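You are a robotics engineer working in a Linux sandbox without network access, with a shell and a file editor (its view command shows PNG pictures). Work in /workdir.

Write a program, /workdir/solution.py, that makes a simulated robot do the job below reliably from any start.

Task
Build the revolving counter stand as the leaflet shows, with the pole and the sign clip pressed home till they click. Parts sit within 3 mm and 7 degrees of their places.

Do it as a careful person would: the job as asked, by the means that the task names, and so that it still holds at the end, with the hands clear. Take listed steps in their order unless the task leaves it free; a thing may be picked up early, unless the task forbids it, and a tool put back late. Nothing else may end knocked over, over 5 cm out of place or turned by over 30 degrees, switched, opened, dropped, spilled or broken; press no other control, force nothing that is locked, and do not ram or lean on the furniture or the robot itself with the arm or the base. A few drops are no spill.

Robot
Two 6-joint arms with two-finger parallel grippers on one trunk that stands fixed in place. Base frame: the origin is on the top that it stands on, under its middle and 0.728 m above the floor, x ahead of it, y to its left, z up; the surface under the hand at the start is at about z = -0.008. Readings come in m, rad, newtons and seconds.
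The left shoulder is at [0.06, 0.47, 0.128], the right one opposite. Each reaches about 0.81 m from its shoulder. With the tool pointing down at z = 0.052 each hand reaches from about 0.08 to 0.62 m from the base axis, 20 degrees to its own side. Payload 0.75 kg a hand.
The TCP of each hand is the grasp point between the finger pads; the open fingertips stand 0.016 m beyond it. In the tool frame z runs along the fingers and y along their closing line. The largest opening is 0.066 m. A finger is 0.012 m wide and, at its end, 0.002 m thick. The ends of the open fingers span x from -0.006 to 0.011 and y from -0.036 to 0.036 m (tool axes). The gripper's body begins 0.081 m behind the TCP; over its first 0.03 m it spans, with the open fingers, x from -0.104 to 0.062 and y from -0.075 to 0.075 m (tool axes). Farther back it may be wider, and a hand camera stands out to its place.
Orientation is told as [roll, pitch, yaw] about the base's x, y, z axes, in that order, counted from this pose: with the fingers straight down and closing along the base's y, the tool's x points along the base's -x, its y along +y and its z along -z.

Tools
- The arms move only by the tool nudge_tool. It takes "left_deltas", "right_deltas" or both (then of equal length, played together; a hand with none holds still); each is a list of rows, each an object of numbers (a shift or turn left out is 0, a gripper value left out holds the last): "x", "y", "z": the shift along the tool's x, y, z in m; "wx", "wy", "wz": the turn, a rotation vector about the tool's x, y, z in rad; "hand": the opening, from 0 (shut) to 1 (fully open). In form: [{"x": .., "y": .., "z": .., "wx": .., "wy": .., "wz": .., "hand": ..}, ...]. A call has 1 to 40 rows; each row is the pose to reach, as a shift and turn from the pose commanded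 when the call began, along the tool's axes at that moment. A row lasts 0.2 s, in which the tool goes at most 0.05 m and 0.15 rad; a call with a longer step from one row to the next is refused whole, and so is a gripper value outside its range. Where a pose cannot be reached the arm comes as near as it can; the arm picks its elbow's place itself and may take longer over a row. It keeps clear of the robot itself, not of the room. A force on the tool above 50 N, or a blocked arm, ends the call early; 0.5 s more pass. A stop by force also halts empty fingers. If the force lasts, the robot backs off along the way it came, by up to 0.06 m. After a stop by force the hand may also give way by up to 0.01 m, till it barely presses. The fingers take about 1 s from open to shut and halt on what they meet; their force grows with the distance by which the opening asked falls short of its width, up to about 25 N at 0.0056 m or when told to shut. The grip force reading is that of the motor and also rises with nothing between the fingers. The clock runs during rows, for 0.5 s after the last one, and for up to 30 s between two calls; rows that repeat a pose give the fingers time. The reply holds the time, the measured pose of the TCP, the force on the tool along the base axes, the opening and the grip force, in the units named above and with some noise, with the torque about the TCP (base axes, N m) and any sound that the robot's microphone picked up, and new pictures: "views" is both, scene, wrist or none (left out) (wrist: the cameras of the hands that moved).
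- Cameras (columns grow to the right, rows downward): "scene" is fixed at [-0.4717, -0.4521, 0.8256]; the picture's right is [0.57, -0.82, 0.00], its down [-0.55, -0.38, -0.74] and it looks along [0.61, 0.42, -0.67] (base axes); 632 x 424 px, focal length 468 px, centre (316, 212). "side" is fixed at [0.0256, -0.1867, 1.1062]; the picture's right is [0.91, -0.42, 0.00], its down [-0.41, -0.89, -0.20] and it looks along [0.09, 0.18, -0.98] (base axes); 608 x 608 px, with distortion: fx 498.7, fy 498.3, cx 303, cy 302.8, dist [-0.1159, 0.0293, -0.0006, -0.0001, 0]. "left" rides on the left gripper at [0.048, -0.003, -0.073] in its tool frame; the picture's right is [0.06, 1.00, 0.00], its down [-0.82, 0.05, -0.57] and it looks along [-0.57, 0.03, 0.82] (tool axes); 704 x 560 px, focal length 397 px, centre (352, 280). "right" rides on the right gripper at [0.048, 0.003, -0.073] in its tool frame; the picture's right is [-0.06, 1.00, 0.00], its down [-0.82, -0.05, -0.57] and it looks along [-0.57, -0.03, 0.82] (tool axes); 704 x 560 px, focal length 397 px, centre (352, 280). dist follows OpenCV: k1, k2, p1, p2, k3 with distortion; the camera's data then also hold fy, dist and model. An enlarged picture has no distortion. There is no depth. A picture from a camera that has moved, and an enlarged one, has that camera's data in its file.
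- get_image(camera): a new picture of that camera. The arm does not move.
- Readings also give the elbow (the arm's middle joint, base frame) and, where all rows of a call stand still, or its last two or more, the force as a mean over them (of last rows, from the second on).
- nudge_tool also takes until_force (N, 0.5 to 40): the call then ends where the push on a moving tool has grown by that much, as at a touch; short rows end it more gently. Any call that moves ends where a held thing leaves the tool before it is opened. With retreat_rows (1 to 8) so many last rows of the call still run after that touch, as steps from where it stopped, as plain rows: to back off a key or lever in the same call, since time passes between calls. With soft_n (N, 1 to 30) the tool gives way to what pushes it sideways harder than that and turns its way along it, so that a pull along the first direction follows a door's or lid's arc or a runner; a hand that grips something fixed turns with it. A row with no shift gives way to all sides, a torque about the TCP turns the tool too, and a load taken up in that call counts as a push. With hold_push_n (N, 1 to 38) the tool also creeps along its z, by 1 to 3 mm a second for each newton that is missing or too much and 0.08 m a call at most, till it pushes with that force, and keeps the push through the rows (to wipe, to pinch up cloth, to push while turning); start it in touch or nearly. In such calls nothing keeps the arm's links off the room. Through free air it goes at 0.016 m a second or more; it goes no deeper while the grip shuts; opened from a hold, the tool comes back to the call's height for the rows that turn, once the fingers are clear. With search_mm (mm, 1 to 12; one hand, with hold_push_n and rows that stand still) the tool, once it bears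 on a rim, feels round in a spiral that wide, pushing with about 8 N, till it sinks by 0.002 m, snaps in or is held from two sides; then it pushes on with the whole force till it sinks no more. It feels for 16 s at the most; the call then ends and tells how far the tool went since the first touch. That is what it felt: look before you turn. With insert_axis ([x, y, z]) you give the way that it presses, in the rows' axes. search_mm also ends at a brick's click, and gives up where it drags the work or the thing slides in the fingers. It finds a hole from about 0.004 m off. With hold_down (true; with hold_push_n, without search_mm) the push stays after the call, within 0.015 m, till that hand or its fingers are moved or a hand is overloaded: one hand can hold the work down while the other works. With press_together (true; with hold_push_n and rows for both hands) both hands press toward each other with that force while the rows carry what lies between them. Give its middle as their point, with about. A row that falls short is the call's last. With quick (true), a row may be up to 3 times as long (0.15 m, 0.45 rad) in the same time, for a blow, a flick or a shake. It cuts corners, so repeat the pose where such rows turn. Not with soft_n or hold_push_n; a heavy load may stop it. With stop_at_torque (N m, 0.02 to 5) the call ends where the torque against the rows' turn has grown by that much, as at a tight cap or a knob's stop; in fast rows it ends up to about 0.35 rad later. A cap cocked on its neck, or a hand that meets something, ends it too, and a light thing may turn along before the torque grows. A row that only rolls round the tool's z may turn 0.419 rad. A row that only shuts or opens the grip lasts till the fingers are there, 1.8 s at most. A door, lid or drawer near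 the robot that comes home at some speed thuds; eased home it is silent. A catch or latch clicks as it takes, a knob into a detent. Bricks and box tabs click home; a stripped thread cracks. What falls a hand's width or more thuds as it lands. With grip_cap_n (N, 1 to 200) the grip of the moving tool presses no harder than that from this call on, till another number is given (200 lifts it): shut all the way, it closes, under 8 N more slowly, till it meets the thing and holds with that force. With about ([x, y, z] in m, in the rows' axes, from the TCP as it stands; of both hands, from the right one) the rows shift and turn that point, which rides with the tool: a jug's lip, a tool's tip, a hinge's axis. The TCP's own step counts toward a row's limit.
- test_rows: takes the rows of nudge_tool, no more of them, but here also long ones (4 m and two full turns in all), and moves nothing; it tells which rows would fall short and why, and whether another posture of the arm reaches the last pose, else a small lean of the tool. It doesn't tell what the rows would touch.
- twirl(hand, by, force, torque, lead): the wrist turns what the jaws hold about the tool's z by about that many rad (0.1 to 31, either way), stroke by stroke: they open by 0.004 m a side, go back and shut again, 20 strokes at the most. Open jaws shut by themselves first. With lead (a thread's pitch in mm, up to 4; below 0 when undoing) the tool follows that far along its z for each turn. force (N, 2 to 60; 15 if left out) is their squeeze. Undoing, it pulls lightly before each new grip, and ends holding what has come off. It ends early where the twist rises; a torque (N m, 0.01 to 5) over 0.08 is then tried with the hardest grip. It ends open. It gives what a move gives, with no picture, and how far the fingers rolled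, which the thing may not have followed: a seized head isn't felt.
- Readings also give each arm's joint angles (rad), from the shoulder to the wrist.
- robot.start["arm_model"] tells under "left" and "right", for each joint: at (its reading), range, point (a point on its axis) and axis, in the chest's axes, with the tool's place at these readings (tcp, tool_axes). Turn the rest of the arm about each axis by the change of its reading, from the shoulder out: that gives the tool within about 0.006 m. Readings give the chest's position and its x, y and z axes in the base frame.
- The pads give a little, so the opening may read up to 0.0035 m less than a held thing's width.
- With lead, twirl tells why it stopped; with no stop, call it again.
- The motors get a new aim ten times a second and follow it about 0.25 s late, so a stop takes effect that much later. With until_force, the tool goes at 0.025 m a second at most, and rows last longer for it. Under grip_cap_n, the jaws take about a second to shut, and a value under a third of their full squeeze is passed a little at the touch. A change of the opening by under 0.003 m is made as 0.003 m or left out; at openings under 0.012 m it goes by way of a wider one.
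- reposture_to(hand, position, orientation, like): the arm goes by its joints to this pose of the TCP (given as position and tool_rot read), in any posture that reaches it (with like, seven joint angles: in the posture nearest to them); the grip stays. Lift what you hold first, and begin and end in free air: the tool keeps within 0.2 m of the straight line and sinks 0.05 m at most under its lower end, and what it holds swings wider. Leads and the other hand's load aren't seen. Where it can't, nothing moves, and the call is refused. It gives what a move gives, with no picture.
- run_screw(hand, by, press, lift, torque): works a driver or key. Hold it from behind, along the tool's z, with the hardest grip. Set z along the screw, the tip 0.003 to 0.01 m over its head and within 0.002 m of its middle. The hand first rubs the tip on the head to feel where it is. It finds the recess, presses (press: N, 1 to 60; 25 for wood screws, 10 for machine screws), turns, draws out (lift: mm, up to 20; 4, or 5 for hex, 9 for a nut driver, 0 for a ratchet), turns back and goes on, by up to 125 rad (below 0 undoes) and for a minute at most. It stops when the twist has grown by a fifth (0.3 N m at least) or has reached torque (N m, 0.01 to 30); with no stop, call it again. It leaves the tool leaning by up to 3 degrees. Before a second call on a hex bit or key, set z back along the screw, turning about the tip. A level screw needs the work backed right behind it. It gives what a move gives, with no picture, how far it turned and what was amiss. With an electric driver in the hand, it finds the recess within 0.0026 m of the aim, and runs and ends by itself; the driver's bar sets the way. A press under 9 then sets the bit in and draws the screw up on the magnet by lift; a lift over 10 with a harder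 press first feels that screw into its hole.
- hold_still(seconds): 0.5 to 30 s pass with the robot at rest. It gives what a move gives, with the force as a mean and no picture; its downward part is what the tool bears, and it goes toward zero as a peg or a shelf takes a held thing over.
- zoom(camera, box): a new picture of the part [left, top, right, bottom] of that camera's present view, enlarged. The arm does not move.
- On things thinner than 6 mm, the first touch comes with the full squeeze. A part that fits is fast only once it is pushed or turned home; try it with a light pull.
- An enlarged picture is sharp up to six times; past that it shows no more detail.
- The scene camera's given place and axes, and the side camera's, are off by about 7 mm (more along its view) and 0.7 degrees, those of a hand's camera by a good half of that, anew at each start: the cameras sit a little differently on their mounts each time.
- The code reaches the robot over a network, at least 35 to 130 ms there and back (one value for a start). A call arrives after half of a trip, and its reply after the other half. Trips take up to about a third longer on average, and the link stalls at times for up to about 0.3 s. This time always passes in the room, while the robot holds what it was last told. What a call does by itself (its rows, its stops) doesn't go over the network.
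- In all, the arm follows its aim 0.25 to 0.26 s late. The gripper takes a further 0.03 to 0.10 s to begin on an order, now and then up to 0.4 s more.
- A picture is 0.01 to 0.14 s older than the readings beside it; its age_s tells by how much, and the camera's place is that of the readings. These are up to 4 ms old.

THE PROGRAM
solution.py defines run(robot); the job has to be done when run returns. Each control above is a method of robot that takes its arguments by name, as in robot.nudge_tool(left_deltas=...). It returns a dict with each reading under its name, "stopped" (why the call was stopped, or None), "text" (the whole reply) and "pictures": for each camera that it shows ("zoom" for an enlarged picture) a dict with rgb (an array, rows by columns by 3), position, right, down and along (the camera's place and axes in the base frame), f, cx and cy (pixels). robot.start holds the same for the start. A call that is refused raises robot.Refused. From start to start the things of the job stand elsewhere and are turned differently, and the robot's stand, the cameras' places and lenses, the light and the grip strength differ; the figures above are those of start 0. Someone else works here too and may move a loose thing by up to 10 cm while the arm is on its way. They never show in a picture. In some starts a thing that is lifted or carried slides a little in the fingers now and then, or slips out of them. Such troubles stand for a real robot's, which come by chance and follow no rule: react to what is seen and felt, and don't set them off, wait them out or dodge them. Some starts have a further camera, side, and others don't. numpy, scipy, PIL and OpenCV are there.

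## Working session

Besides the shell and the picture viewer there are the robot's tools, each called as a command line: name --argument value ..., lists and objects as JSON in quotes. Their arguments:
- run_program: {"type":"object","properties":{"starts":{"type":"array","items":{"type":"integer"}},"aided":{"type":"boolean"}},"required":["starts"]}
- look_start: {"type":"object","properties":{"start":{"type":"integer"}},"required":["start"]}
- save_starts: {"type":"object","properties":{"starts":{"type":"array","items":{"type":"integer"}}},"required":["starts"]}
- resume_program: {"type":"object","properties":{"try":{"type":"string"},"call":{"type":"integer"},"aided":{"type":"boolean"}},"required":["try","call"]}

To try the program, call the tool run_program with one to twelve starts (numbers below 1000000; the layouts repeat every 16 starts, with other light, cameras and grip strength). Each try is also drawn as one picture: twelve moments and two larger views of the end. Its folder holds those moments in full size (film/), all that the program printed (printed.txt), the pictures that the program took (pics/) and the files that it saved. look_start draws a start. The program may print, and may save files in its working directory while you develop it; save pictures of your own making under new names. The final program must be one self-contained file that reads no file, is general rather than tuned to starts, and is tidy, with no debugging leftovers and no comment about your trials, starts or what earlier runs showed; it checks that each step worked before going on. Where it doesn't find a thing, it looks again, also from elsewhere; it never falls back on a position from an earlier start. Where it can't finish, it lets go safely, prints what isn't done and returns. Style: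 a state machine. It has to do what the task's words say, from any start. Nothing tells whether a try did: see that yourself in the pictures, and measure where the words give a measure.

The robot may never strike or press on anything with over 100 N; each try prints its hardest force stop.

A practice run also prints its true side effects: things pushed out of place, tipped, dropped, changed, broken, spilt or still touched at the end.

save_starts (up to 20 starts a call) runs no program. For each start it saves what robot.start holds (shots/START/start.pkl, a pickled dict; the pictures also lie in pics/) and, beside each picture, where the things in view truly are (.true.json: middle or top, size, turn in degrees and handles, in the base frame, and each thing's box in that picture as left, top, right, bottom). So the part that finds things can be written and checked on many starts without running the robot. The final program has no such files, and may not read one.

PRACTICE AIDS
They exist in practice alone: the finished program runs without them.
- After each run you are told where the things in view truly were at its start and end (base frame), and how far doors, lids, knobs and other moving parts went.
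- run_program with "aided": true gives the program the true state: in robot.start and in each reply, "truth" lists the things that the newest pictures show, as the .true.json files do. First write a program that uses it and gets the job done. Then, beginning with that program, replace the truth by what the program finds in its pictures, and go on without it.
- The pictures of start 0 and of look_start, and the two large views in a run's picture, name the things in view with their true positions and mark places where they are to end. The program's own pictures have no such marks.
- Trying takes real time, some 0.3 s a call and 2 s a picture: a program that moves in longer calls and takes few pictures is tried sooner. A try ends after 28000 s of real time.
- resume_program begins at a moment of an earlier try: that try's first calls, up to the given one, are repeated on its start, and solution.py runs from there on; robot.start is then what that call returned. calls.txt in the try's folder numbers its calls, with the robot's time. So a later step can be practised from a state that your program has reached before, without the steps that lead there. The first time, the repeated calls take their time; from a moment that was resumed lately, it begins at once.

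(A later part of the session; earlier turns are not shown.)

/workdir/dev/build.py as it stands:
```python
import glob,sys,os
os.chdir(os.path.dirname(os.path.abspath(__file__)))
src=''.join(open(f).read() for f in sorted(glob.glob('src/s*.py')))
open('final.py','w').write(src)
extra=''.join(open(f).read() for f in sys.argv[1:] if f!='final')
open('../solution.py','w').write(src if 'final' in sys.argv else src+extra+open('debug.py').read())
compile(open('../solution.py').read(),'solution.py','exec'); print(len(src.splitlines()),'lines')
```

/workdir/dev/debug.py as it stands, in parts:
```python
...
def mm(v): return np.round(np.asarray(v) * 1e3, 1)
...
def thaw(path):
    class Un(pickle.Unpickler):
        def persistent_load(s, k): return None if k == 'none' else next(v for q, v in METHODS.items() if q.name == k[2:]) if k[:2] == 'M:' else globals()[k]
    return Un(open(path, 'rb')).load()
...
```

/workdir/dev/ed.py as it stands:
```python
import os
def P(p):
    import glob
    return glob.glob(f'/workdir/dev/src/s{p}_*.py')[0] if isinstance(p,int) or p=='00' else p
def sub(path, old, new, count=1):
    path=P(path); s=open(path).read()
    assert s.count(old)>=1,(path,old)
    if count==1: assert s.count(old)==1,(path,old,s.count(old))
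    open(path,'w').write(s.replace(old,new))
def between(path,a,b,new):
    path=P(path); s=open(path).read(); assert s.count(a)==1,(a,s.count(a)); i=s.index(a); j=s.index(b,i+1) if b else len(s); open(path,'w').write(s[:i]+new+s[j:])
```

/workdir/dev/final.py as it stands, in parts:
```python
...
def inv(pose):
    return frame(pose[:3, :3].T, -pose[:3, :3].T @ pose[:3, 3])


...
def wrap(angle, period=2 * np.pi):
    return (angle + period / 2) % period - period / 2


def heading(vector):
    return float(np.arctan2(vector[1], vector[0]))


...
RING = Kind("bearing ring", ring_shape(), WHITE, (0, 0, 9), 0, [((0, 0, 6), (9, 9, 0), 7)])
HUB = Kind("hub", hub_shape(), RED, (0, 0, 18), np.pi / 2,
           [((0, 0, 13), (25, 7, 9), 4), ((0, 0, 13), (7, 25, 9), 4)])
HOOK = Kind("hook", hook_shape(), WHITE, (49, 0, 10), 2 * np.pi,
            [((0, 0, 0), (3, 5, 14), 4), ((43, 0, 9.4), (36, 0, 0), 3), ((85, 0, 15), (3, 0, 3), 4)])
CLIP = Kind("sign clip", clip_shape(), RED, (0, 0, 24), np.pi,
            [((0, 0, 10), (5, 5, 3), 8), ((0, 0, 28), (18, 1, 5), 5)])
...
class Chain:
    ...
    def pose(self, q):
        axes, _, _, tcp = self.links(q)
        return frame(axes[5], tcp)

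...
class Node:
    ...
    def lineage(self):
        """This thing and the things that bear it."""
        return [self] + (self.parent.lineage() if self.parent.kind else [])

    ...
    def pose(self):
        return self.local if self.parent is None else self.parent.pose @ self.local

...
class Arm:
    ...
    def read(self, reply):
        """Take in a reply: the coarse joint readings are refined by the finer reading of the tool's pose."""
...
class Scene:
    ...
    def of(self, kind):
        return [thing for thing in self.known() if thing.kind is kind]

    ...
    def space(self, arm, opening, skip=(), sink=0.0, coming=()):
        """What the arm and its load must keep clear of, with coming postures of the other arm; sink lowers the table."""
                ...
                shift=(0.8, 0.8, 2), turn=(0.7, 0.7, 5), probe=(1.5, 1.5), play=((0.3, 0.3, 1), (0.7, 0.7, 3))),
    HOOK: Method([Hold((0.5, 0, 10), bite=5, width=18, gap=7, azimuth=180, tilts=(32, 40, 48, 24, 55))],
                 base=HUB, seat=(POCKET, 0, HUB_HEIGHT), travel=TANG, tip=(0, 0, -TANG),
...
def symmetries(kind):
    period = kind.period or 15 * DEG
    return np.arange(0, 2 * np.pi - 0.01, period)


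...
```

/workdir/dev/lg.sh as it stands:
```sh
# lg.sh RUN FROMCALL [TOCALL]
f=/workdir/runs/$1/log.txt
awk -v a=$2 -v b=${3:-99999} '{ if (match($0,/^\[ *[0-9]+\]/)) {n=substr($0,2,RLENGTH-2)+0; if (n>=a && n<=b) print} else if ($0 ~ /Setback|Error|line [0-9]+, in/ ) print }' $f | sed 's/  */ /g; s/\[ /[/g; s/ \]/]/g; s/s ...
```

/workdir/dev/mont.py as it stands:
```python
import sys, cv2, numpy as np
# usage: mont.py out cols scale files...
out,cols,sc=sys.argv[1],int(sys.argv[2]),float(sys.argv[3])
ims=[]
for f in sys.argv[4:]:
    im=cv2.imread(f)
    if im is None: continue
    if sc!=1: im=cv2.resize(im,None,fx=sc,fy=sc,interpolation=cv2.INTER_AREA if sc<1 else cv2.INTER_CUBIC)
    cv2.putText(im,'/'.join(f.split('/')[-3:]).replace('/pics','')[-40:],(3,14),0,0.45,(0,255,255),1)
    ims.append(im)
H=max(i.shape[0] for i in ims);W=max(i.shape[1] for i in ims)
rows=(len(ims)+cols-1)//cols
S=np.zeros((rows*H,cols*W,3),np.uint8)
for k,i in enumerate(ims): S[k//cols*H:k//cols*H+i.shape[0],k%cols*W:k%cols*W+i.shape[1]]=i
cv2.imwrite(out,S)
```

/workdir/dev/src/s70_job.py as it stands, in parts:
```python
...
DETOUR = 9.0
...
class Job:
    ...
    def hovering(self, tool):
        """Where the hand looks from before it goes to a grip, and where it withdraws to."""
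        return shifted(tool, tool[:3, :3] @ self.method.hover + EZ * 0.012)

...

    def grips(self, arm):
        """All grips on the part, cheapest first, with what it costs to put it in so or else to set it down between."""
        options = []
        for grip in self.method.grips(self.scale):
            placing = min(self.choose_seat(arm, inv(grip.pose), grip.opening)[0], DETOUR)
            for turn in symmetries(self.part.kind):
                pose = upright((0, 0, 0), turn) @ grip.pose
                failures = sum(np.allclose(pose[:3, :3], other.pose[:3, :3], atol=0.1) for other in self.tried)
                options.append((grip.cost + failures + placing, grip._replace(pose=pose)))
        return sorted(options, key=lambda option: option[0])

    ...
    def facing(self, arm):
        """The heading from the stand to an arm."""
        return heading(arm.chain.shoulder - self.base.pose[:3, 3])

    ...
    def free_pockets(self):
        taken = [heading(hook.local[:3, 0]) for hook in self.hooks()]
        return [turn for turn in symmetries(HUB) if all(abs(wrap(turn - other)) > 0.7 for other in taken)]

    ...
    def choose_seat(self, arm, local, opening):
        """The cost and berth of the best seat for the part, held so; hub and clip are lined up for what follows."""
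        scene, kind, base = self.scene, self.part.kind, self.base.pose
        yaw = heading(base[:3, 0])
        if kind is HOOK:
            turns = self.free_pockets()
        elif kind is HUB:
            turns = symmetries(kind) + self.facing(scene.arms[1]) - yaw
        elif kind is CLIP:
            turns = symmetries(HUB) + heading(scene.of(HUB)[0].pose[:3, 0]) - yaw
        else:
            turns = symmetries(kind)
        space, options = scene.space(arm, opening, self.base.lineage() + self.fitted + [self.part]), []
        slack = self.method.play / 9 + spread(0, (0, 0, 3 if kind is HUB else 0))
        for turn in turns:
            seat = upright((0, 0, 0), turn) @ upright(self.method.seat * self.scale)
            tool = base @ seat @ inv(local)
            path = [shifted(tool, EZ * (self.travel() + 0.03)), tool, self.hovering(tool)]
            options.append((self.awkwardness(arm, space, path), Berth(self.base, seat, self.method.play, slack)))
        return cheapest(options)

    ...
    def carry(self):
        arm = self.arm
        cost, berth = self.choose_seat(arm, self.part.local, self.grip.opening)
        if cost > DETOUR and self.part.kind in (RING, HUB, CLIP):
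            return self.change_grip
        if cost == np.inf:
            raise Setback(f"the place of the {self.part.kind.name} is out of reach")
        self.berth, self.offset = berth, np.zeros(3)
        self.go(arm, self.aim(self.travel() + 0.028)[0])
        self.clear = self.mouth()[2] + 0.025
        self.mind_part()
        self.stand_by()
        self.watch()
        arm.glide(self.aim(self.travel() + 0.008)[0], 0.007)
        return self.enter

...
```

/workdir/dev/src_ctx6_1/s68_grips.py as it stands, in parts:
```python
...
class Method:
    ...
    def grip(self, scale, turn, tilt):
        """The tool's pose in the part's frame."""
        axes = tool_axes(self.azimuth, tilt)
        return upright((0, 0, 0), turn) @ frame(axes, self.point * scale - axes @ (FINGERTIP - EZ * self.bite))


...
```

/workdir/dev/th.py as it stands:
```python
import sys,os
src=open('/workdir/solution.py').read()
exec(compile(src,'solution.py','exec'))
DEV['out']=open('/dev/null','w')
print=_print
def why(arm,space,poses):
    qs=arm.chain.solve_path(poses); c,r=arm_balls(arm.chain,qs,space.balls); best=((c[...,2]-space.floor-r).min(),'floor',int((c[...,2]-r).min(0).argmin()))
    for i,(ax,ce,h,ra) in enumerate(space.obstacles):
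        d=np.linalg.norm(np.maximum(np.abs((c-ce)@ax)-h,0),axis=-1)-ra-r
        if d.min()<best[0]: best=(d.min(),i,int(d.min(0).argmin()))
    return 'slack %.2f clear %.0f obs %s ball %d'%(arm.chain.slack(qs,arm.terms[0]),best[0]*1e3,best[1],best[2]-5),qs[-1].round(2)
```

```bash
cd /workdir/dev && python3 - <<'EOF'
from ed import *
between(70, "        yaw = heading(base[:3, 0])\n        if kind is HOOK:", "        space, options = scene.space(arm, opening, self.base.lineage()", '''        turns = self.free_pockets() if kind is HOOK else symmetries(kind)
        if kind in (HUB, CLIP):
            line = self.facing(scene.arms[1])
            if kind is CLIP:
                line += wrap(heading(scene.of(HUB)[0].pose[:3, 0]) - line, HUB.period)
            turns = turns + line - heading(base[:3, 0])
''')
sub(68, "tilts=(32, 40, 48, 24, 55))", "tilts=(32, 40, 48, 24, 55, 17, 10))")
sub(70, "            placing = min(self.choose_seat(arm, inv(grip.pose), grip.opening)[0], DETOUR)\n",
 "            placing = min(self.choose_seat(arm, inv(grip.pose), grip.opening)[0], self.detour())\n")
sub(70, "        if cost > DETOUR and self.part.kind in (RING, HUB, CLIP):", "        if cost > self.detour():")
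sub(70, "    def grips(self, arm):\n", '''    def detour(self):
        """What it costs to set the part down on the way and grip it anew."""
        return DETOUR if self.part.kind in (RING, HUB, CLIP) else np.inf

    def grips(self, arm):
''')
EOF
python3 build.py; python3 plan.py 0 0 7 9; for s in 1 2 3 4 5; do python3 plan.py 0.012 $s | grep -E "SETBACK|STAGE|SEAT|NOWIT|CLOSE|W\(|!!|ho:l|ca:l|ri:r|hu:r|po:r|ho:r1"; done
```

```text
2072 lines
7 po:l3(1) ri:l22(2) hu:l22(3) ho:r32(4) turn32 ho:r32(4) ho:r32(4) ho:r32(4) cl:l40(2) ca:r40(5)  3s
9 po:l3(1) ri:l22(2) hu:l22(4) ho:r32(4) turn32 ho:r32(4) ho:r32(4) ho:r32(4) cl:r24(13)STAGE[ 0.22 -0.08]2s cl:r40(3) ca:r55(3)  5s
4 po:l10(2) ri:l22(2) hu:l22(4) ho:r32(3) turn20 ho:r32(3) ho:r32(4) SETBACK the hook is out of reach hook 1s
9 po:l3(1) ri:l12(2) hu:l22(4) ho:r32(3) turn32 ho:r32(4) ho:r32(4) ho:r32(4) cl:r24(13)STAGE[ 0.22 -0.08]2s cl:r40(3) ca:r48(3)  5s
9 po:l3(1) ri:l22(2) hu:l22(4) ho:r32(3) turn32 ho:r32(3) ho:r32(4) ho:r32(4) cl:r24(13)STAGE[ 0.31 -0.09]2s cl:r40(3) ca:r55(3)  5s
13 po:l3(1) ri:l22(2) hu:l22(4) ho:r32(4) turn20 ho:r32(4) ho:r32(4) ho:r17(7) cl:r40(3) ca:r30(5)  2s
9 po:l3(1) ri:l22(2) hu:l22(4) ho:r32(3) turn32 ho:r32(4) ho:r32(4) ho:r32(4) cl:r24(13)STAGE[ 0.26 -0.08]2s cl:r40(3) ca:r48(3)  6s
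10 po:l18(2) ri:l22(3) hu:l22(4) ho:r32(3) turn20 ho:r32(4) ho:r32(4) ho:r10(7) cl:r40(4) ca:r48(4)  3s
```

run_program --starts '[41,57,39,60,61,62,63,64,65,66,67,68]' --aided true

```text
start 41: the program ran to its end; ended at 585 s after 432 calls; force stops 0; side effects: none; picture: runs/025_start41/film.png
truly, at the start (base frame, m): cast stand foot middle [0.199, 0.068, 0.026], turned -80.0 degrees; bearing ring middle [0.052, 0.27, 0.005], turned -63.0 degrees; hook hub middle [0.213, 0.401, 0.013], turned -69.0 degrees; display hook middle [0.11, -0.123, 0.026], turned 3.0 degrees; display hook middle [0.113, -0.174, 0.026], turned 3.0 degrees; display hook middle [0.116, -0.225, 0.026], turned 3.0 degrees; display hook middle [0.119, -0.277, 0.026], turned 3.0 degrees; sign card middle [0.27, -0.231, 0.04], turned -87.0 degrees; stand pole middle [0.252, 0.279, 0.138], turned -87.0 degrees; sign clip middle [0.263, -0.095, 0.019], turned -83.0 degrees; leaflet middle [0.479, -0.074, 0.134], turned -74.0 degrees; carton of carded spares middle [0.515, 0.585, 0.046], turned -91.0 degrees
truly, at the end (base frame, m): cast stand foot middle [0.199, 0.068, 0.026], turned -80.0 degrees; bearing ring middle [0.2, 0.068, 0.206], turned -137.0 degrees; hook hub middle [0.199, 0.068, 0.227], turned 67.0 degrees; display hook middle [0.137, 0.094, 0.24], turned 157.0 degrees; display hook middle [0.226, 0.13, 0.24], turned 67.0 degrees; display hook middle [0.174, 0.006, 0.24], turned -113.0 degrees; display hook middle [0.262, 0.042, 0.24], turned -23.0 degrees; sign card middle [0.201, 0.068, 0.328], turned -113.0 degrees; stand pole middle [0.199, 0.068, 0.152], turned -120.0 degrees; sign clip middle [0.199, 0.068, 0.288], turned -112.0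 degrees
[111] Setback: the hub is not where it was
[432] The stand is built.

start 57: the program ran to its end; ended at 499 s after 399 calls; force stops 1, the hardest at 50 N; side effects: none; picture: runs/025_start57/film.png
truly, at the start (base frame, m): cast stand foot middle [0.199, 0.068, 0.026], turned -80.0 degrees; bearing ring middle [0.052, 0.27, 0.005], turned -63.0 degrees; hook hub middle [0.213, 0.401, 0.013], turned -69.0 degrees; display hook middle [0.11, -0.123, 0.026], turned 3.0 degrees; display hook middle [0.113, -0.174, 0.026], turned 3.0 degrees; display hook middle [0.116, -0.225, 0.026], turned 3.0 degrees; display hook middle [0.119, -0.277, 0.026], turned 3.0 degrees; sign card middle [0.27, -0.231, 0.04], turned -87.0 degrees; stand pole middle [0.252, 0.279, 0.138], turned -87.0 degrees; sign clip middle [0.263, -0.095, 0.019], turned -83.0 degrees; carton of carded spares middle [0.515, 0.585, 0.046], turned -91.0 degrees
truly, at the end (base frame, m): cast stand foot middle [0.2, 0.068, 0.026], turned -80.0 degrees; bearing ring middle [0.2, 0.068, 0.206], turned -172.0 degrees; hook hub middle [0.2, 0.068, 0.227], turned 66.0 degrees; display hook middle [0.138, 0.095, 0.24], turned 156.0 degrees; display hook middle [0.227, 0.13, 0.24], turned 66.0 degrees; display hook middle [0.262, 0.041, 0.24], turned -24.0 degrees; display hook middle [0.173, 0.006, 0.24], turned -114.0 degrees; sign card middle [0.199, 0.07, 0.328], turned -114.0 degrees; stand pole middle [0.2, 0.068, 0.152], turned -118.0 degrees; sign clip middle [0.2, 0.068, 0.288], turned -114.0 degrees
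[109] Setback: the hub is not where it was
[355] While pressing, the right arm was stopped in row 1 (right hand): the force on the tool passed its limit at 50 N (the reading
[399] The stand is built.

start 39: the program ran to its end; ended at 432 s after 349 calls; force stops 0; side effects: none; picture: runs/025_start39/film.png
truly, at the start (base frame, m): cast stand foot middle [0.185, 0.078, 0.016], turned -101.0 degrees; bearing ring middle [-0.024, 0.156, -0.003], turned -61.0 degrees; hook hub middle [0.116, 0.281, 0.004], turned -68.0 degrees; display hook middle [0.061, -0.156, 0.016], turned -4.0 degrees; display hook middle [0.058, -0.202, 0.016], turned -4.0 degrees; display hook middle [0.055, -0.247, 0.016], turned -4.0 degrees; display hook middle [0.052, -0.293, 0.016], turned -4.0 degrees; sign card middle [0.212, -0.275, 0.028], turned -94.0 degrees; stand pole middle [0.257, 0.233, 0.116], turned -94.0 degrees; sign clip middle [0.334, -0.038, 0.009], turned -104.0 degrees; leaflet middle [0.409, -0.305, 0.118], turned -76.0 degrees; carton of carded spares middle [0.556, 0.504, 0.058], turned -98.0 degrees
truly, at the end (base frame, m): cast stand foot middle [0.185, 0.078, 0.016], turned -101.0 degrees; bearing ring middle [0.186, 0.078, 0.176], turned -170.0 degrees; hook hub middle [0.186, 0.078, 0.194], turned 70.0 degrees; display hook middle [0.129, 0.099, 0.206], turned 160.0 degrees; display hook middle [0.206, 0.135, 0.206], turned 70.0 degrees; display hook middle [0.242, 0.058, 0.206], turned -20.0 degrees; display hook middle [0.165, 0.022, 0.206], turned -110.0 degrees; sign card middle [0.187, 0.078, 0.285], turned -110.0 degrees; stand pole middle [0.185, 0.078, 0.128], turned -121.0 degrees; sign clip middle [0.185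, 0.078, 0.249], turned -110.0 degrees; leaflet middle [0.409, -0.305, 0.118], turned -76.0 degrees
[349] The stand is built.

start 60: the program ran to its end; ended at 544 s after 440 calls; force stops 0; side effects: none; picture: runs/025_start60/film.png
truly, at the start (base frame, m): cast stand foot middle [0.19, 0.072, 0.023], turned -85.0 degrees; bearing ring middle [-0.014, 0.174, 0.004], turned -95.0 degrees; hook hub middle [0.152, 0.247, 0.011], turned -105.0 degrees; display hook middle [0.06, -0.14, 0.023], turned -6.0 degrees; display hook middle [0.056, -0.187, 0.023], turned -6.0 degrees; display hook middle [0.051, -0.234, 0.023], turned -6.0 degrees; display hook middle [0.046, -0.28, 0.023], turned -6.0 degrees; sign card middle [0.209, -0.266, 0.035], turned -96.0 degrees; stand pole middle [0.268, 0.241, 0.126], turned -96.0 degrees; sign clip middle [0.186, -0.143, 0.016], turned -86.0 degrees; leaflet middle [0.462, -0.238, 0.121], turned -105.0 degrees; carton of carded spares middle [0.575, 0.502, 0.103], turned 169.0 degrees
truly, at the end (base frame, m): cast stand foot middle [0.19, 0.072, 0.023], turned -85.0 degrees; bearing ring middle [0.19, 0.072, 0.188], turned -141.0 degrees; hook hub middle [0.19, 0.072, 0.207], turned 159.0 degrees; display hook middle [0.132, 0.095, 0.219], turned 159.0 degrees; display hook middle [0.248, 0.052, 0.22], turned -19.0 degrees; display hook middle [0.168, 0.015, 0.219], turned -111.0 degrees; display hook middle [0.213, 0.13, 0.219], turned 69.0 degrees; sign card middle [0.19, 0.072, 0.3], turned -111.0 degrees; stand pole middle [0.19, 0.072, 0.138], turned -121.0 degrees; sign clip middle [0.19, 0.072, 0.263], turned -111.0 degrees; leaflet middle [0.462, -0.238, 0.121], turned -105.0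 degrees
[396] Setback: the sign card does not sit right
[440] The stand is built.

start 61: the program ran to its end; ended at 481 s after 379 calls; force stops 2, the hardest at 60 N; side effects: none; picture: runs/025_start61/film.png
truly, at the start (base frame, m): cast stand foot middle [0.191, 0.046, 0.022], turned -85.0 degrees; bearing ring middle [0.215, 0.267, 0.004], turned -109.0 degrees; hook hub middle [0.039, 0.311, 0.01], turned -95.0 degrees; display hook middle [0.077, -0.172, 0.022], turned -6.0 degrees; display hook middle [0.072, -0.216, 0.022], turned -6.0 degrees; display hook middle [0.068, -0.26, 0.022], turned -6.0 degrees; display hook middle [0.063, -0.305, 0.022], turned -6.0 degrees; sign card middle [0.228, -0.294, 0.034], turned -96.0 degrees; stand pole middle [0.287, 0.212, 0.119], turned -96.0 degrees; sign clip middle [0.221, -0.104, 0.016], turned -81.0 degrees; leaflet middle [0.443, -0.221, 0.131], turned -98.0 degrees
truly, at the end (base frame, m): cast stand foot middle [0.191, 0.046, 0.022], turned -85.0 degrees; bearing ring middle [0.191, 0.046, 0.178], turned 163.0 degrees; hook hub middle [0.191, 0.046, 0.195], turned -107.0 degrees; display hook middle [0.135, 0.063, 0.207], turned 163.0 degrees; display hook middle [0.208, 0.102, 0.207], turned 73.0 degrees; display hook middle [0.246, 0.029, 0.207], turned -17.0 degrees; display hook middle [0.173, -0.01, 0.207], turned -107.0 degrees; sign card middle [0.19, 0.046, 0.283], turned 73.0 degrees; stand pole middle [0.191, 0.046, 0.131], turned -117.0 degrees; sign clip middle [0.191, 0.046, 0.249], turned -107.0 degrees; leaflet middle [0.443, -0.221, 0.131], turned -98.0 degrees
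[101] Setback: the left arm was stopped in row 3 (left hand): the force on the tool passed its limit at 60 N (the readings are fro
[109] Setback: the left arm was stopped in row 3 (left hand): the force on the tool passed its limit at 55 N (the readings are fro
[379] The stand is built.

start 62: the program ran to its end; ended at 491 s after 364 calls; force stops 1, the hardest at 50 N; side effects: none; picture: runs/025_start62/film.png
truly, at the start (base frame, m): cast stand foot middle [0.158, 0.094, 0.016], turned -96.0 degrees; bearing ring middle [0.161, 0.233, -0.003], turned -77.0 degrees; hook hub middle [0.019, 0.337, 0.004], turned -83.0 degrees; display hook middle [0.06, -0.149, 0.016], turned -3.0 degrees; display hook middle [0.057, -0.196, 0.016], turned -3.0 degrees; display hook middle [0.055, -0.243, 0.016], turned -3.0 degrees; display hook middle [0.052, -0.291, 0.016], turned -3.0 degrees; sign card middle [0.21, -0.268, 0.028], turned -93.0 degrees; stand pole middle [0.249, 0.241, 0.119], turned -93.0 degrees; sign clip middle [0.187, -0.126, 0.009], turned -61.0 degrees; leaflet middle [0.434, -0.28, 0.131], turned -77.0 degrees; carton of carded spares middle [0.545, 0.515, 0.06], turned -97.0 degrees
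truly, at the end (base frame, m): cast stand foot middle [0.158, 0.094, 0.016], turned -96.0 degrees; bearing ring middle [0.158, 0.094, 0.183], turned 132.0 degrees; hook hub middle [0.158, 0.094, 0.201], turned -18.0 degrees; display hook middle [0.098, 0.113, 0.214], turned 162.0 degrees; display hook middle [0.177, 0.154, 0.214], turned 73.0 degrees; display hook middle [0.139, 0.035, 0.215], turned -107.0 degrees; display hook middle [0.218, 0.075, 0.214], turned -18.0 degrees; sign card middle [0.16, 0.094, 0.295], turned -107.0 degrees; stand pole middle [0.158, 0.094, 0.132], turned -119.0 degrees; sign clip middle [0.158, 0.094, 0.258], turned -107.0 degrees; leaflet middle [0.434, -0.28, 0.131], turned -77.0 degrees
[326] While pressing, the right arm was stopped in row 1 (right hand): the force on the tool passed its limit at 50 N (the reading
[364] The stand is built.

start 63: the program ran to its end; ended at 442 s after 360 calls; force stops 0; side effects: none; picture: runs/025_start63/film.png
truly, at the start (base frame, m): cast stand foot middle [0.17, 0.07, 0.021], turned -76.0 degrees; bearing ring middle [0.003, 0.133, 0.001], turned -78.0 degrees; hook hub middle [0.107, 0.218, 0.009], turned -83.0 degrees; display hook middle [0.08, -0.157, 0.022], turned 4.0 degrees; display hook middle [0.084, -0.206, 0.022], turned 4.0 degrees; display hook middle [0.087, -0.256, 0.022], turned 4.0 degrees; display hook middle [0.091, -0.306, 0.022], turned 4.0 degrees; sign card middle [0.243, -0.26, 0.035], turned -86.0 degrees; stand pole middle [0.217, 0.249, 0.131], turned -86.0 degrees; sign clip middle [0.205, -0.094, 0.014], turned -119.0 degrees; leaflet middle [0.396, -0.258, 0.121], turned -89.0 degrees
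truly, at the end (base frame, m): cast stand foot middle [0.17, 0.07, 0.021], turned -76.0 degrees; bearing ring middle [0.17, 0.07, 0.197], turned 2.0 degrees; hook hub middle [0.17, 0.07, 0.217], turned 161.0 degrees; display hook middle [0.108, 0.092, 0.23], turned 161.0 degrees; display hook middle [0.192, 0.132, 0.23], turned 71.0 degrees; display hook middle [0.233, 0.052, 0.232], turned -15.0 degrees; display hook middle [0.15, 0.009, 0.232], turned -109.0 degrees; sign card middle [0.17, 0.068, 0.316], turned -107.0 degrees; stand pole middle [0.17, 0.07, 0.144], turned -108.0 degrees; sign clip middle [0.17, 0.07, 0.277], turned -107.0 degrees; leaflet middle [0.396, -0.258, 0.121], turned -89.0 degrees
[360] The stand is built.

start 64: the program ran to its end; ended at 466 s after 350 calls; force stops 0; side effects: none; picture: runs/025_start64/film.png
truly, at the start (base frame, m): cast stand foot middle [0.186, 0.063, 0.016], turned -113.0 degrees; bearing ring middle [0.041, 0.188, -0.002], turned -108.0 degrees; hook hub middle [0.092, 0.336, 0.005], turned -42.0 degrees; display hook middle [0.087, -0.149, 0.016], turned -1.0 degrees; display hook middle [0.086, -0.194, 0.016], turned -1.0 degrees; display hook middle [0.085, -0.24, 0.016], turned -1.0 degrees; display hook middle [0.084, -0.285, 0.016], turned -1.0 degrees; sign card middle [0.244, -0.26, 0.028], turned -91.0 degrees; stand pole middle [0.266, 0.249, 0.115], turned -91.0 degrees; sign clip middle [0.164, -0.162, 0.01], turned -83.0 degrees; leaflet middle [0.423, -0.351, 0.134], turned -101.0 degrees; carton of carded spares middle [0.552, 0.533, 0.042], turned -95.0 degrees
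truly, at the end (base frame, m): cast stand foot middle [0.186, 0.063, 0.016], turned -113.0 degrees; bearing ring middle [0.186, 0.063, 0.175], turned 127.0 degrees; hook hub middle [0.185, 0.063, 0.193], turned 68.0 degrees; display hook middle [0.13, 0.085, 0.204], turned 158.0 degrees; display hook middle [0.208, 0.118, 0.204], turned 68.0 degrees; display hook middle [0.24, 0.04, 0.204], turned -22.0 degrees; display hook middle [0.163, 0.008, 0.205], turned -111.0 degrees; sign card middle [0.187, 0.063, 0.282], turned -112.0 degrees; stand pole middle [0.186, 0.063, 0.127], turned -122.0 degrees; sign clip middle [0.186, 0.063, 0.247], turned -112.0 degrees; leaflet middle [0.423, -0.351, 0.134], turned -101.0 degrees
[350] The stand is built.

start 65: the program ran to its end; ended at 469 s after 361 calls; force stops 0; side effects: none; picture: runs/025_start65/film.png
truly, at the start (base frame, m): cast stand foot middle [0.156, 0.086, 0.016], turned -98.0 degrees; bearing ring middle [-0.004, 0.162, -0.003], turned -74.0 degrees; hook hub middle [0.026, 0.296, 0.004], turned -36.0 degrees; display hook middle [0.088, -0.159, 0.016], turned 7.0 degrees; display hook middle [0.093, -0.205, 0.016], turned 7.0 degrees; display hook middle [0.099, -0.252, 0.016], turned 7.0 degrees; display hook middle [0.105, -0.299, 0.016], turned 7.0 degrees; sign card middle [0.257, -0.25, 0.029], turned -83.0 degrees; stand pole middle [0.208, 0.258, 0.119], turned -83.0 degrees; sign clip middle [0.117, -0.089, 0.01], turned -99.0 degrees; leaflet middle [0.452, -0.208, 0.125], turned -92.0 degrees
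truly, at the end (base frame, m): cast stand foot middle [0.156, 0.086, 0.016], turned -98.0 degrees; bearing ring middle [0.156, 0.086, 0.181], turned -117.0 degrees; hook hub middle [0.156, 0.086, 0.2], turned -18.0 degrees; display hook middle [0.097, 0.105, 0.212], turned 162.0 degrees; display hook middle [0.175, 0.145, 0.212], turned 72.0 degrees; display hook middle [0.137, 0.028, 0.213], turned -108.0 degrees; display hook middle [0.215, 0.069, 0.213], turned -16.0 degrees; sign card middle [0.157, 0.086, 0.293], turned -108.0 degrees; stand pole middle [0.156, 0.086, 0.131], turned -107.0 degrees; sign clip middle [0.156, 0.086, 0.256], turned -107.0 degrees; leaflet middle [0.452, -0.208, 0.125], turned -92.0 degrees
[361] The stand is built.

start 66: the program ran to its end; ended at 441 s after 349 calls; force stops 0; side effects: none; picture: runs/025_start66/film.png
truly, at the start (base frame, m): cast stand foot middle [0.179, 0.067, 0.018], turned -81.0 degrees; bearing ring middle [0.135, 0.202, -0.001], turned -100.0 degrees; hook hub middle [0.074, 0.293, 0.006], turned -48.0 degrees; display hook middle [0.096, -0.158, 0.019], turned 0.0 degrees; display hook middle [0.096, -0.208, 0.019], turned 0.0 degrees; display hook middle [0.096, -0.257, 0.019], turned 0.0 degrees; display hook middle [0.097, -0.307, 0.019], turned 0.0 degrees; sign card middle [0.251, -0.272, 0.032], turned -90.0 degrees; stand pole middle [0.262, 0.238, 0.127], turned -90.0 degrees; sign clip middle [0.239, -0.094, 0.012], turned -110.0 degrees; leaflet middle [0.41, -0.336, 0.136], turned -84.0 degrees; carton of carded spares middle [0.541, 0.529, 0.04], turned -94.0 degrees
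truly, at the end (base frame, m): cast stand foot middle [0.179, 0.067, 0.018], turned -81.0 degrees; bearing ring middle [0.179, 0.067, 0.193], turned -172.0 degrees; hook hub middle [0.179, 0.067, 0.213], turned 68.0 degrees; display hook middle [0.118, 0.091, 0.226], turned 158.0 degrees; display hook middle [0.204, 0.128, 0.226], turned 68.0 degrees; display hook middle [0.24, 0.043, 0.226], turned -22.0 degrees; display hook middle [0.156, 0.007, 0.227], turned -111.0 degrees; sign card middle [0.18, 0.066, 0.311], turned -112.0 degrees; stand pole middle [0.179, 0.067, 0.14], turned -118.0 degrees; sign clip middle [0.179, 0.067, 0.272], turned -112.0 degrees; leaflet middle [0.41, -0.336, 0.136], turned -84.0 degrees
[349] The stand is built.

start 67: the program ran to its end; ended at 504 s after 368 calls; force stops 0; side effects: none; picture: runs/025_start67/film.png
truly, at the start (base frame, m): cast stand foot middle [0.132, 0.137, 0.015], turned -94.0 degrees; bearing ring middle [0.036, 0.291, -0.004], turned -119.0 degrees; hook hub middle [0.161, 0.297, 0.003], turned -42.0 degrees; display hook middle [0.076, -0.095, 0.016], turned -1.0 degrees; display hook middle [0.076, -0.143, 0.016], turned -1.0 degrees; display hook middle [0.075, -0.191, 0.016], turned -1.0 degrees; display hook middle [0.075, -0.239, 0.016], turned -1.0 degrees; sign card middle [0.232, -0.209, 0.028], turned -91.0 degrees; stand pole middle [0.248, 0.301, 0.121], turned -91.0 degrees; sign clip middle [0.169, -0.058, 0.009], turned -108.0 degrees; leaflet middle [0.426, -0.243, 0.123], turned -108.0 degrees; carton of carded spares middle [0.53, 0.589, 0.056], turned -95.0 degrees
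truly, at the end (base frame, m): cast stand foot middle [0.132, 0.137, 0.015], turned -94.0 degrees; bearing ring middle [0.132, 0.137, 0.185], turned -164.0 degrees; hook hub middle [0.132, 0.137, 0.204], turned 74.0 degrees; display hook middle [0.071, 0.153, 0.216], turned 164.0 degrees; display hook middle [0.149, 0.198, 0.216], turned 74.0 degrees; display hook middle [0.193, 0.12, 0.216], turned -16.0 degrees; display hook middle [0.115, 0.076, 0.216], turned -106.0 degrees; sign card middle [0.131, 0.138, 0.299], turned -106.0 degrees; stand pole middle [0.132, 0.137, 0.134], turned -119.0 degrees; sign clip middle [0.132, 0.137, 0.262], turned -106.0 degrees; leaflet middle [0.426, -0.243, 0.123], turned -108.0 degrees
[103] Setback: the left arm was short of its aim
[181] Setback: the hook is out of reach
[181] Setback: the hook is out of reach
[181] Setback: the hook is out of reach
[181] Setback: the hook is out of reach
[181] Setback: the hook is out of reach
[181] Setback: the hook is out of reach
[181] Setback: the hook is out of reach
[181] Setback: the hook is out of reach
[218] Setback: the hook is out of reach
[218] Setback: the hook is out of reach
[218] Setback: the hook is out of reach
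[218] Setback: the hook is out of reach
[218] Setback: the hook is out of reach
[218] Setback: the hook is out of reach
[218] Setback: the hook is out of reach
[218] Setback: the hook is out of reach
[257] Setback: the hook is out of reach
[257] Setback: the hook is out of reach
[257] Setback: the hook is out of reach
[257] Setback: the hook is out of reach
[257] Setback: the hook is out of reach
[257] Setback: the hook is out of reach
[257] Setback: the hook is out of reach
[257] Setback: the hook is out of reach
[324] Setback: no clear way was found
[324] Setback: no clear way was found
[324] Setback: no clear way was found
[326] Setback: the sign card is not where it was
[368] The stand is built.

start 68: the program ran to its end; ended at 503 s after 375 calls; force stops 1, the hardest at 50 N; side effects: none; picture: runs/025_start68/film.png
truly, at the start (base frame, m): cast stand foot middle [0.178, 0.032, 0.022], turned -105.0 degrees; bearing ring middle [0.042, 0.231, 0.002], turned -91.0 degrees; hook hub middle [0.141, 0.338, 0.01], turned -32.0 degrees; display hook middle [0.083, -0.161, 0.023], turned 2.0 degrees; display hook middle [0.085, -0.211, 0.023], turned 2.0 degrees; display hook middle [0.087, -0.261, 0.023], turned 2.0 degrees; display hook middle [0.089, -0.311, 0.023], turned 2.0 degrees; sign card middle [0.242, -0.269, 0.036], turned -88.0 degrees; stand pole middle [0.232, 0.241, 0.131], turned -88.0 degrees; sign clip middle [0.167, -0.138, 0.015], turned -101.0 degrees; leaflet middle [0.458, -0.222, 0.122], turned -75.0 degrees
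truly, at the end (base frame, m): cast stand foot middle [0.178, 0.032, 0.022], turned -105.0 degrees; bearing ring middle [0.178, 0.032, 0.198], turned 132.0 degrees; hook hub middle [0.179, 0.032, 0.217], turned 72.0 degrees; display hook middle [0.116, 0.052, 0.23], turned 162.0 degrees; display hook middle [0.199, 0.094, 0.23], turned 72.0 degrees; display hook middle [0.241, 0.011, 0.23], turned -18.0 degrees; display hook middle [0.158, -0.031, 0.23], turned -108.0 degrees; sign card middle [0.18, 0.031, 0.316], turned -109.0 degrees; stand pole middle [0.178, 0.032, 0.145], turned -108.0 degrees; sign clip middle [0.178, 0.032, 0.277], turned -109.0 degrees; leaflet middle [0.458, -0.222, 0.122], turned -75.0 degrees
[307] While pressing, the right arm was stopped in row 1 (right hand): the force on the tool passed its limit at 50 N (the reading
[375] The stand is built.
```

```bash
cd /workdir/dev && cp -r src src_ctx7_0 && bash lg.sh 025_start61 88 118 | cut -c1-220; echo ======; bash lg.sh 025_start67 98 106 | cut -c1-220; tail -22 ../runs/025_start67/log.txt | cut -c1-200
```

```text
[88] nudge to [0.6 -0.4 0.5] [0.1 0. -0.8] h 3.4 F [4. -8. 5.]
[89] nudge to [0.4 0. -0.5] [-0.3 0.1 -0.5] h 0.2 F [-3. 8. -1.]
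[90] v031 l bearing ring 0.75 n 43 sur 0.4 moved [-0. 0. 0.1] [-0. 0.1 0.] off [-3.9 1.6 -2.1]
[90] == release bearing ring
[92] fingers 47.4 -> 47.0
[93] glide miss [-0.1 -0.6 -1.] [0. 0.1 -0.4] F [1.8 -3. -7.8]
[93] == check bearing ring
[95] v032 l pole 0.83 n 78 sur 0.4 moved [0.4 0.2 -0.1] [-0. 0.1 -0.] off [-3.2 0.7 -1.9]
[95] v033 r pole 0.78 n 88 sur 1.0 moved [-0.5 -0. 0.5] [0. 0.1 0.] off [-3. 1.2 -1.7]
[95] v032 l bearing ring 0.76 n 44 sur 1.0 moved [-0.5 -0.5 -0.3] [-0.1 0. 0.1] off [-3.5 2.1 -1.8]
[95] v033 r bearing ring 0.91 n 71 sur 1.1 moved [0.4 -0.3 -0.8] [0. 0.3 -0.] off [-3.4 1.6 -1.8]
[95] == choose_hand hub
[96] == approach hub
[98] v034 l hub 0.89 n 121 sur 1.0 moved [1. 1. -0.2] [-0. 0.1 -0.] off [-1.5 2.9 0.3]
[98] == grasp hub
[99] glide miss [1.1 0.3 -0.3] [0.1 0.1 -0.1] F [-0.9 -0.7 12.3]
[100] v035 l hub 0.92 n 117 sur 1.4 moved [0.5 -0.3 0.2] [-0. 0.1 0.] off [-1.9 3.1 0.5]
[101] STOPPED stopped in row 3 (left hand): the force on the tool passed its limit at 60 N (the readings are from after the stop); the commanded pose 
[101] PRINT Setback: the left arm was stopped in row 3 (left hand): the force on the tool passed its limit at 60 N (the readings are from after the st
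[101] == recover hub
[102] fingers 35.1 -> 34.9
[103] glide miss [0.1 1.1 -0.4] [0.6 -0.2 -0.2] F [-1.7 -2.3 -9.7]
[103] == choose_hand hub
[103] == approach hub
[106] v036 l hub 0.85 n 161 sur 0.9 moved [0.4 0.4 0.] [-0.1 0.1 -0.] off [-1.7 2.3 0.5]
[106] == grasp hub
[107] glide miss [-1.1 -0.2 0.] [0.1 0.2 0.1] F [-2. 1.4 6.7]
[108] v037 l hub 0.88 n 137 sur 0.7 moved [0.1 -0.2 -0.2] [-0. 0. 0.] off [-1.8 2.5 0.7]
[109] STOPPED stopped in row 3 (left hand): the force on the tool passed its limit at 55 N (the readings are from after the stop); the commanded pose 
[109] PRINT Setback: the left arm was stopped in row 3 (left hand): the force on the tool passed its limit at 55 N (the readings are from after the st
[109] == recover hub
[110] fingers 35.1 -> 34.9
[111] glide miss [0.6 0.9 -1.4] [0.3 0.1 0.] F [-1.5 -2.6 -9.5]
[111] == choose_hand hub
[111] == approach hub
[114] v038 l hub 0.94 n 236 sur 1.9 moved [-0.4 1.8 -0.2] [-0.2 -0.1 0.1] off [-0.9 4.6 0.6]
[114] == grasp hub
[115] glide miss [0.8 -1.1 0.3] [-0.2 0.1 -0.1] F [0. 1.5 7.7]
[116] v039 l hub 0.90 n 181 sur 1.4 moved [0. 0.7 -0.2] [-0. 0. 0.] off [-1. 4.4 0.5]
[117] glide miss [-0.4 -0. -1.] [-0. 0.1 0.1] F [1.3 1. 8.9]
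[117] settle 0 from [-0.4 -0. -1.] to [-0.4 -0. -1.] [-0. 0.1 0.1]
[118] fingers 0.0 -> 18.6
[118] == lift hub
======
[99] v034 l hub 0.92 n 241 sur 2.2 moved [2.6 1.9 -0.8] [-0.2 0. -0.1] off [-3.9 -1.6 1.2]
[99] == grasp hub
[100] glide miss [0.6 -0.5 1.3] [-0.2 0. 0.1] F [2.4 0.6 8.7]
[101] v035 l hub 0.87 n 178 sur 1.7 moved [0.7 -0.2 0.3] [0. 0. -0.] off [-4. -0.9 0.8]
[102] SHORT ["left hand out of reach, approached as far as the arm can: row 2 (row 2: the arm would meet the robot's body; short by 0.003 m and 0.0 ra
[103] PRINT Setback: the left arm was short of its aim
[103] == recover hub
[104] fingers 36.6 -> 36.2
[105] glide miss [-0.1 0.2 -0.1] [-0. 0.1 0.1] F [0.6 -3.2 -11.]
[105] == choose_hand hub
[105] == approach hub
[366]    v120 l sign clip    share 0.90 n 110 surprise 0.9 moved [ 0.1 -0.  -0.2] [-0.3  0.  -0.3] off [-4.1  0.5  0.9]
[366]    v120 l hub          share 0.93 n  39 surprise 0.6 moved [-0.2  0.   0.2] [-0.  0. -0.] off [-3.6  0.3  1.5]
[366]    v119 r sign card    share 0.65 n  46 surprise 1.6 moved [-1.1  0.1 -0.8] [ 1.2 -0.1 -1.2] off [-4.  -0.5  1.5]
[366]    v120 l sign card    share 0.83 n 201 surprise 1.0 moved [-0.2  0.6 -1.3] [-0.8 -1.1  1.3] off [-3.8  0.4  1.2]
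[366] == finish sign card
[368] PRINT The stand is built.
[368] scale 0.9909 +- 0.0011 table -8.0
[368] left offsets [ 0.2 -0.3 -0.2  0.   1.4  1.4] flex [  0.    0.9   0.5  -9.4 -10.2   0. ] learned [ 0.3  2.2  1.5  4.1  1.6 -2.5] [-4.3 -4.  -5.2 -0.7 -0.9 -2.9]
[368] right offsets [ 0.4 -0.1  0.1  0.1 -0.4  3.1] flex [ 0.  -0.1 -0.4 -2.5  2.4  0. ] learned [-1.8 -0.   0.6 -0.7  0.2  0.3] [-2.1 -5.3  0.7  1.5  0.9 -2.2]
[368] hook         [122.7 117.  218.6] yaw -105.0 tilt [-1.1 -2.9] off [-3.1  0.5  2. ]
[368] hook         [107.8 143.  218.5] yaw 164.8 tilt [-2.6  0.6] off [-3.7  1.   2.1]
[368] sign clip    [127.9 137.3 244.4] yaw 74.7 tilt [-0.  -0.2] off [-4.1  0.3  0.8]
[368] sign card    [128.2 138.2 267.6] yaw 74.4 tilt [-1.8  0.4] off [-3.8  0.4  1.2]
[368] foot         [128.6 138.1  -7.8] yaw 0.0 tilt [ 0.2 -0. ] off [-3.4  1.1  1.9]
[368] hook         [148.7 131.6 218.6] yaw -14.0 tilt [ 0.6 -0.3] off [-3.6  1.4  3.6]
[368] hook         [133.7 157.7 218.5] yaw 75.5 tilt [0.4 2.6] off [-4.8  0.3  2.1]
[368] pole's block [243.  302.   -7.3] yaw 89.8 tilt [-0.1 -0.1] off [110.8 164.9 -12.5]
[368] bearing ring [127.9 137.4 181. ] yaw 60.0 tilt [-0.1 -0.6] off [-4.1  0.3  2. ]
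[368] hub          [128.4 137.1 192.6] yaw 164.5 tilt [-0.3  0.3] off [-3.7  0.2  1.4]
[368] pole         [128.5 138.1  12.6] yaw 60.0 tilt [-0.1 -0.2] off [-3.7  0.6  2.5]
[368] leaflet off [-2.6 -0.3] dyaw 0.7 dwidth -5.5
[368] real 628 s, cpu 73 s
```

```bash
cd /workdir/dev && cat > t5.py <<'EOF'
exec(open('th.py').read())
job=thaw('../runs/025_start67/job181.pkl'); sc=job.scene; arm=sc.arms[1]
job.setbacks=0
print(job.part.pose[:3,3], job.scale, job.base.pose[:3,3])
for t in sc.things: print(t.kind.name, mm(t.pose[:3,3]), t.lost)
def tilt_of(grip): return round(float(np.degrees(np.arccos(-grip[2,2]))))
for c,g in job.grips(arm):
    tool=job.part.pose@g.pose; print(tilt_of(g.pose),round(c,1),why(arm,sc.space(arm,g.opening,job.part.lineage(),0.015),[job.hovering(tool),tool]))
sp=sc.space(arm,g.opening,job.part.lineage(),0.015)
for i,o in enumerate(sp.obstacles): print(i,mm(o[1]),mm(o[2]),mm(o[3]))
EOF
python3 t5.py; ls ../runs/025_start61/ | head -150 | tr '\n' ' '; python3 mont.py m.png 2 1 ../runs/025_start61/v034.jpg ../runs/025_start61/v035.jpg ../runs/025_start61/v036.jpg ../runs/025_start61/v038.jpg
```

```text
[ 0.0303 -0.1434  0.0148] 0.9918235859578861 [0.1262 0.1367 0.1928]
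hook [  29.2 -239.5   14.3] False
hook [147.1 133.3 218.8] False
sign clip [165.5 -56.3  -8.3] False
sign card [  48.7 -212.4   -4.7] False
foot [126.7 136.6  -8.1] False
hook [  29.3 -191.4   13.6] False
hook [  30.3 -143.4   14.8] False
pole's block [242.5 301.7  -7.5] False
bearing ring [126.1 136.7 180.5] False
hub [126.2 136.7 192.8] False
pole [126.7 136.6  11.9] False
40 1.3 ('slack 0.63 clear -15 obs 26 ball 12', array([ 1.24,  0.28,  2.12,  0.78,  1.17, -2.37]))
48 1.6 ('slack 0.53 clear -11 obs 26 ball 12', array([ 1.18,  0.35,  2.1 ,  0.86,  1.27, -2.47]))
32 2.3 ('slack 0.75 clear -14 obs 26 ball 12', array([ 1.3 ,  0.21,  2.13,  0.68,  1.08, -2.24]))
55 3.0 ('slack 0.45 clear -12 obs 26 ball 14', array([ 1.14,  0.42,  2.08,  0.92,  1.35, -2.54]))
24 inf ('slack 0.86 clear -9 obs 26 ball 12', array([ 1.37,  0.16,  2.14,  0.56,  1.01, -2.1 ]))
17 inf ('slack 0.80 clear -4 obs 26 ball 12', array([ 1.45,  0.13,  2.14,  0.43,  0.95, -1.95]))
10 inf ('slack 0.77 clear 1 obs 26 ball 12', array([ 1.52,  0.11,  2.14,  0.29,  0.92, -1.79]))
0 [-107.5    0.   425. ] [  0.    0.  391.5] 27.0
1 [ 0.  0. 60.] [20. 20. 30.] 18.0
2 [ 0.  0. 10.] [25. 25. 12.] 28.0
3 [ 0.  0. 40.] [10. 10.  0.] 40.0
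4 [ 481.1 -259.1   83.2] [100.  217.7 151.9] 4.0
5 [ 10. 470.  -2.] [160. 105.   4.] 2.0
6 [ 20. 470.  23.] [80. 40. 12.] 28.0
7 [ 60. 470.  24.] [35. 35. 20.] 72.0
8 [ 60. 470. 108.] [0. 0. 0.] 48.0
9 [  10. -470.   -2.] [160. 105.   4.] 2.0
10 [  20. -470.   23.] [80. 40. 12.] 28.0
11 [  60. -470.   24.] [35. 35. 20.] 72.0
12 [  60. -470.  108.] [0. 0. 0.] 48.0
13 [ 35.4 499.  276.1] [  0.    0.  152.9] 50.0
14 [100.6 422.  481. ] [  0.   0. 150.] 45.0
15 [190.3 316.  497.9] [ 0.  0. 40.] 45.0
16 [203.6 299.7 442.9] [70. 60. 12.] 16.0
17 [190.1 315.7 373.9] [ 8. 45. 40.] 14.0
18 [  29.2 -239.5   14.3] [ 3.   5.  13.9] 4.0
19 [  72.2 -239.3   21.9] [35.7  0.   0. ] 3.0
20 [ 114.  -239.2   25.8] [3. 0. 3.] 4.0
21 [147.1 133.3 218.8] [ 3.   5.  13.9] 4.0
22 [189.5 126.4 226.4] [35.7  0.   0. ] 3.0
23 [230.8 119.7 230.3] [3. 0. 3.] 4.0
24 [165.5 -56.3   1.6] [5. 5. 3.] 8.0
25 [165.5 -56.3  19.5] [17.9  1.   5. ] 5.0
26 [  52.1 -212.2   27.8] [52.6  0.  30.7] 2.5
27 [126.7 136.6  -8.1] [71.4 29.8  0. ] 14.0
28 [126.7 136.6  -8.1] [29.8 71.4  0. ] 14.0
29 [126.7 136.6  -8.1] [54.6 54.6  0. ] 14.0
30 [126.7 136.6   3.8] [24.8 24.8  0. ] 14.0
31 [126.8 136.6  21.7] [0.  0.  7.9] 19.0
32 [  29.3 -191.4   13.6] [ 3.   5.  13.9] 4.0
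33 [  72.4 -191.7   20.9] [35.7  0.   0. ] 3.0
34 [ 114.2 -192.    24.5] [3. 0. 3.] 4.0
35 [242.5 301.7   9.3] [22.8 22.8 16.9] 2.0
36 [126.1 136.7 186.5] [8.9 8.9 0. ] 7.0
37 [126.2 136.8 205.7] [24.8  6.9  8.9] 4.0
38 [126.2 136.8 205.7] [ 6.9 24.8  8.9] 4.0
39 [126.4 136.7 135.9] [  0.    0.  115.1] 10.0
40 [  29.2 -239.5    1.7] [18.8 23.8 12.1] 0.0
41 [ 32.3 -91.3   3.1] [18.8 23.8 12.1] 0.0
42 [  48.7 -212.4   -1.3] [63.5 13.9  8.4] 0.0
43 [  29.3 -191.4    0.9] [18.8 23.8 12.1] 0.0
c007.png c009.png c011.png c013.png c015.png c018.png c020.png c022.png c024.png c026.png c028.png c030.png c034.png c036.png c038.png c039.png c041.png c042.png c058.png c059.png c062.png c064.png c068.png c070.png c072.png c073.png c075.png c076.png c090.png c094.png c095.png c098.png c100.png c106.png c108.png c114.png c116.png c120.png c122.png c124.png c125.png c127.png c128.png c140.png c144.png c145.png c148.png c150.png c158.png c160.png c162.png c163.png c165.png c166.png c179.png c183.png c184.png c187.png c191.png c193.png c195.png c200.png c202.png c204.png c205.png c207.png c208.png c221.png c225.png c226.png c229.png c233.png c235.png c237.png c246.png c248.png c250.png c251.png c253.png c254.png c265.png c269.png c270.png c273.png c277.png c279.png c281.png c288.png c290.png c292.png c293.png c295.png c296.png c303.png c307.png c308.png c311.png c313.png c322.png c324.png c326.png c327.png c329.png c330.png c337.png c344.png c345.png c349.png c351.png c356.png c359.png c361.png c362.png c364.png c365.png c372.png c376.png c377.png calls.txt film film.png job026.pkl job034.pkl job060.pkl job068.pkl job096.pkl job101.pkl job103.pkl job109.pkl job111.pkl job120.pkl job146.pkl job158.pkl job185.pkl job191.pkl job200.pkl job227.pkl job233.pkl job246.pkl job271.pkl job277.pkl job288.pkl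 job309.pkl job322.pkl job346.pkl job356.pkl job377.pkl log.txt p003.jpg p004.jpg 
```

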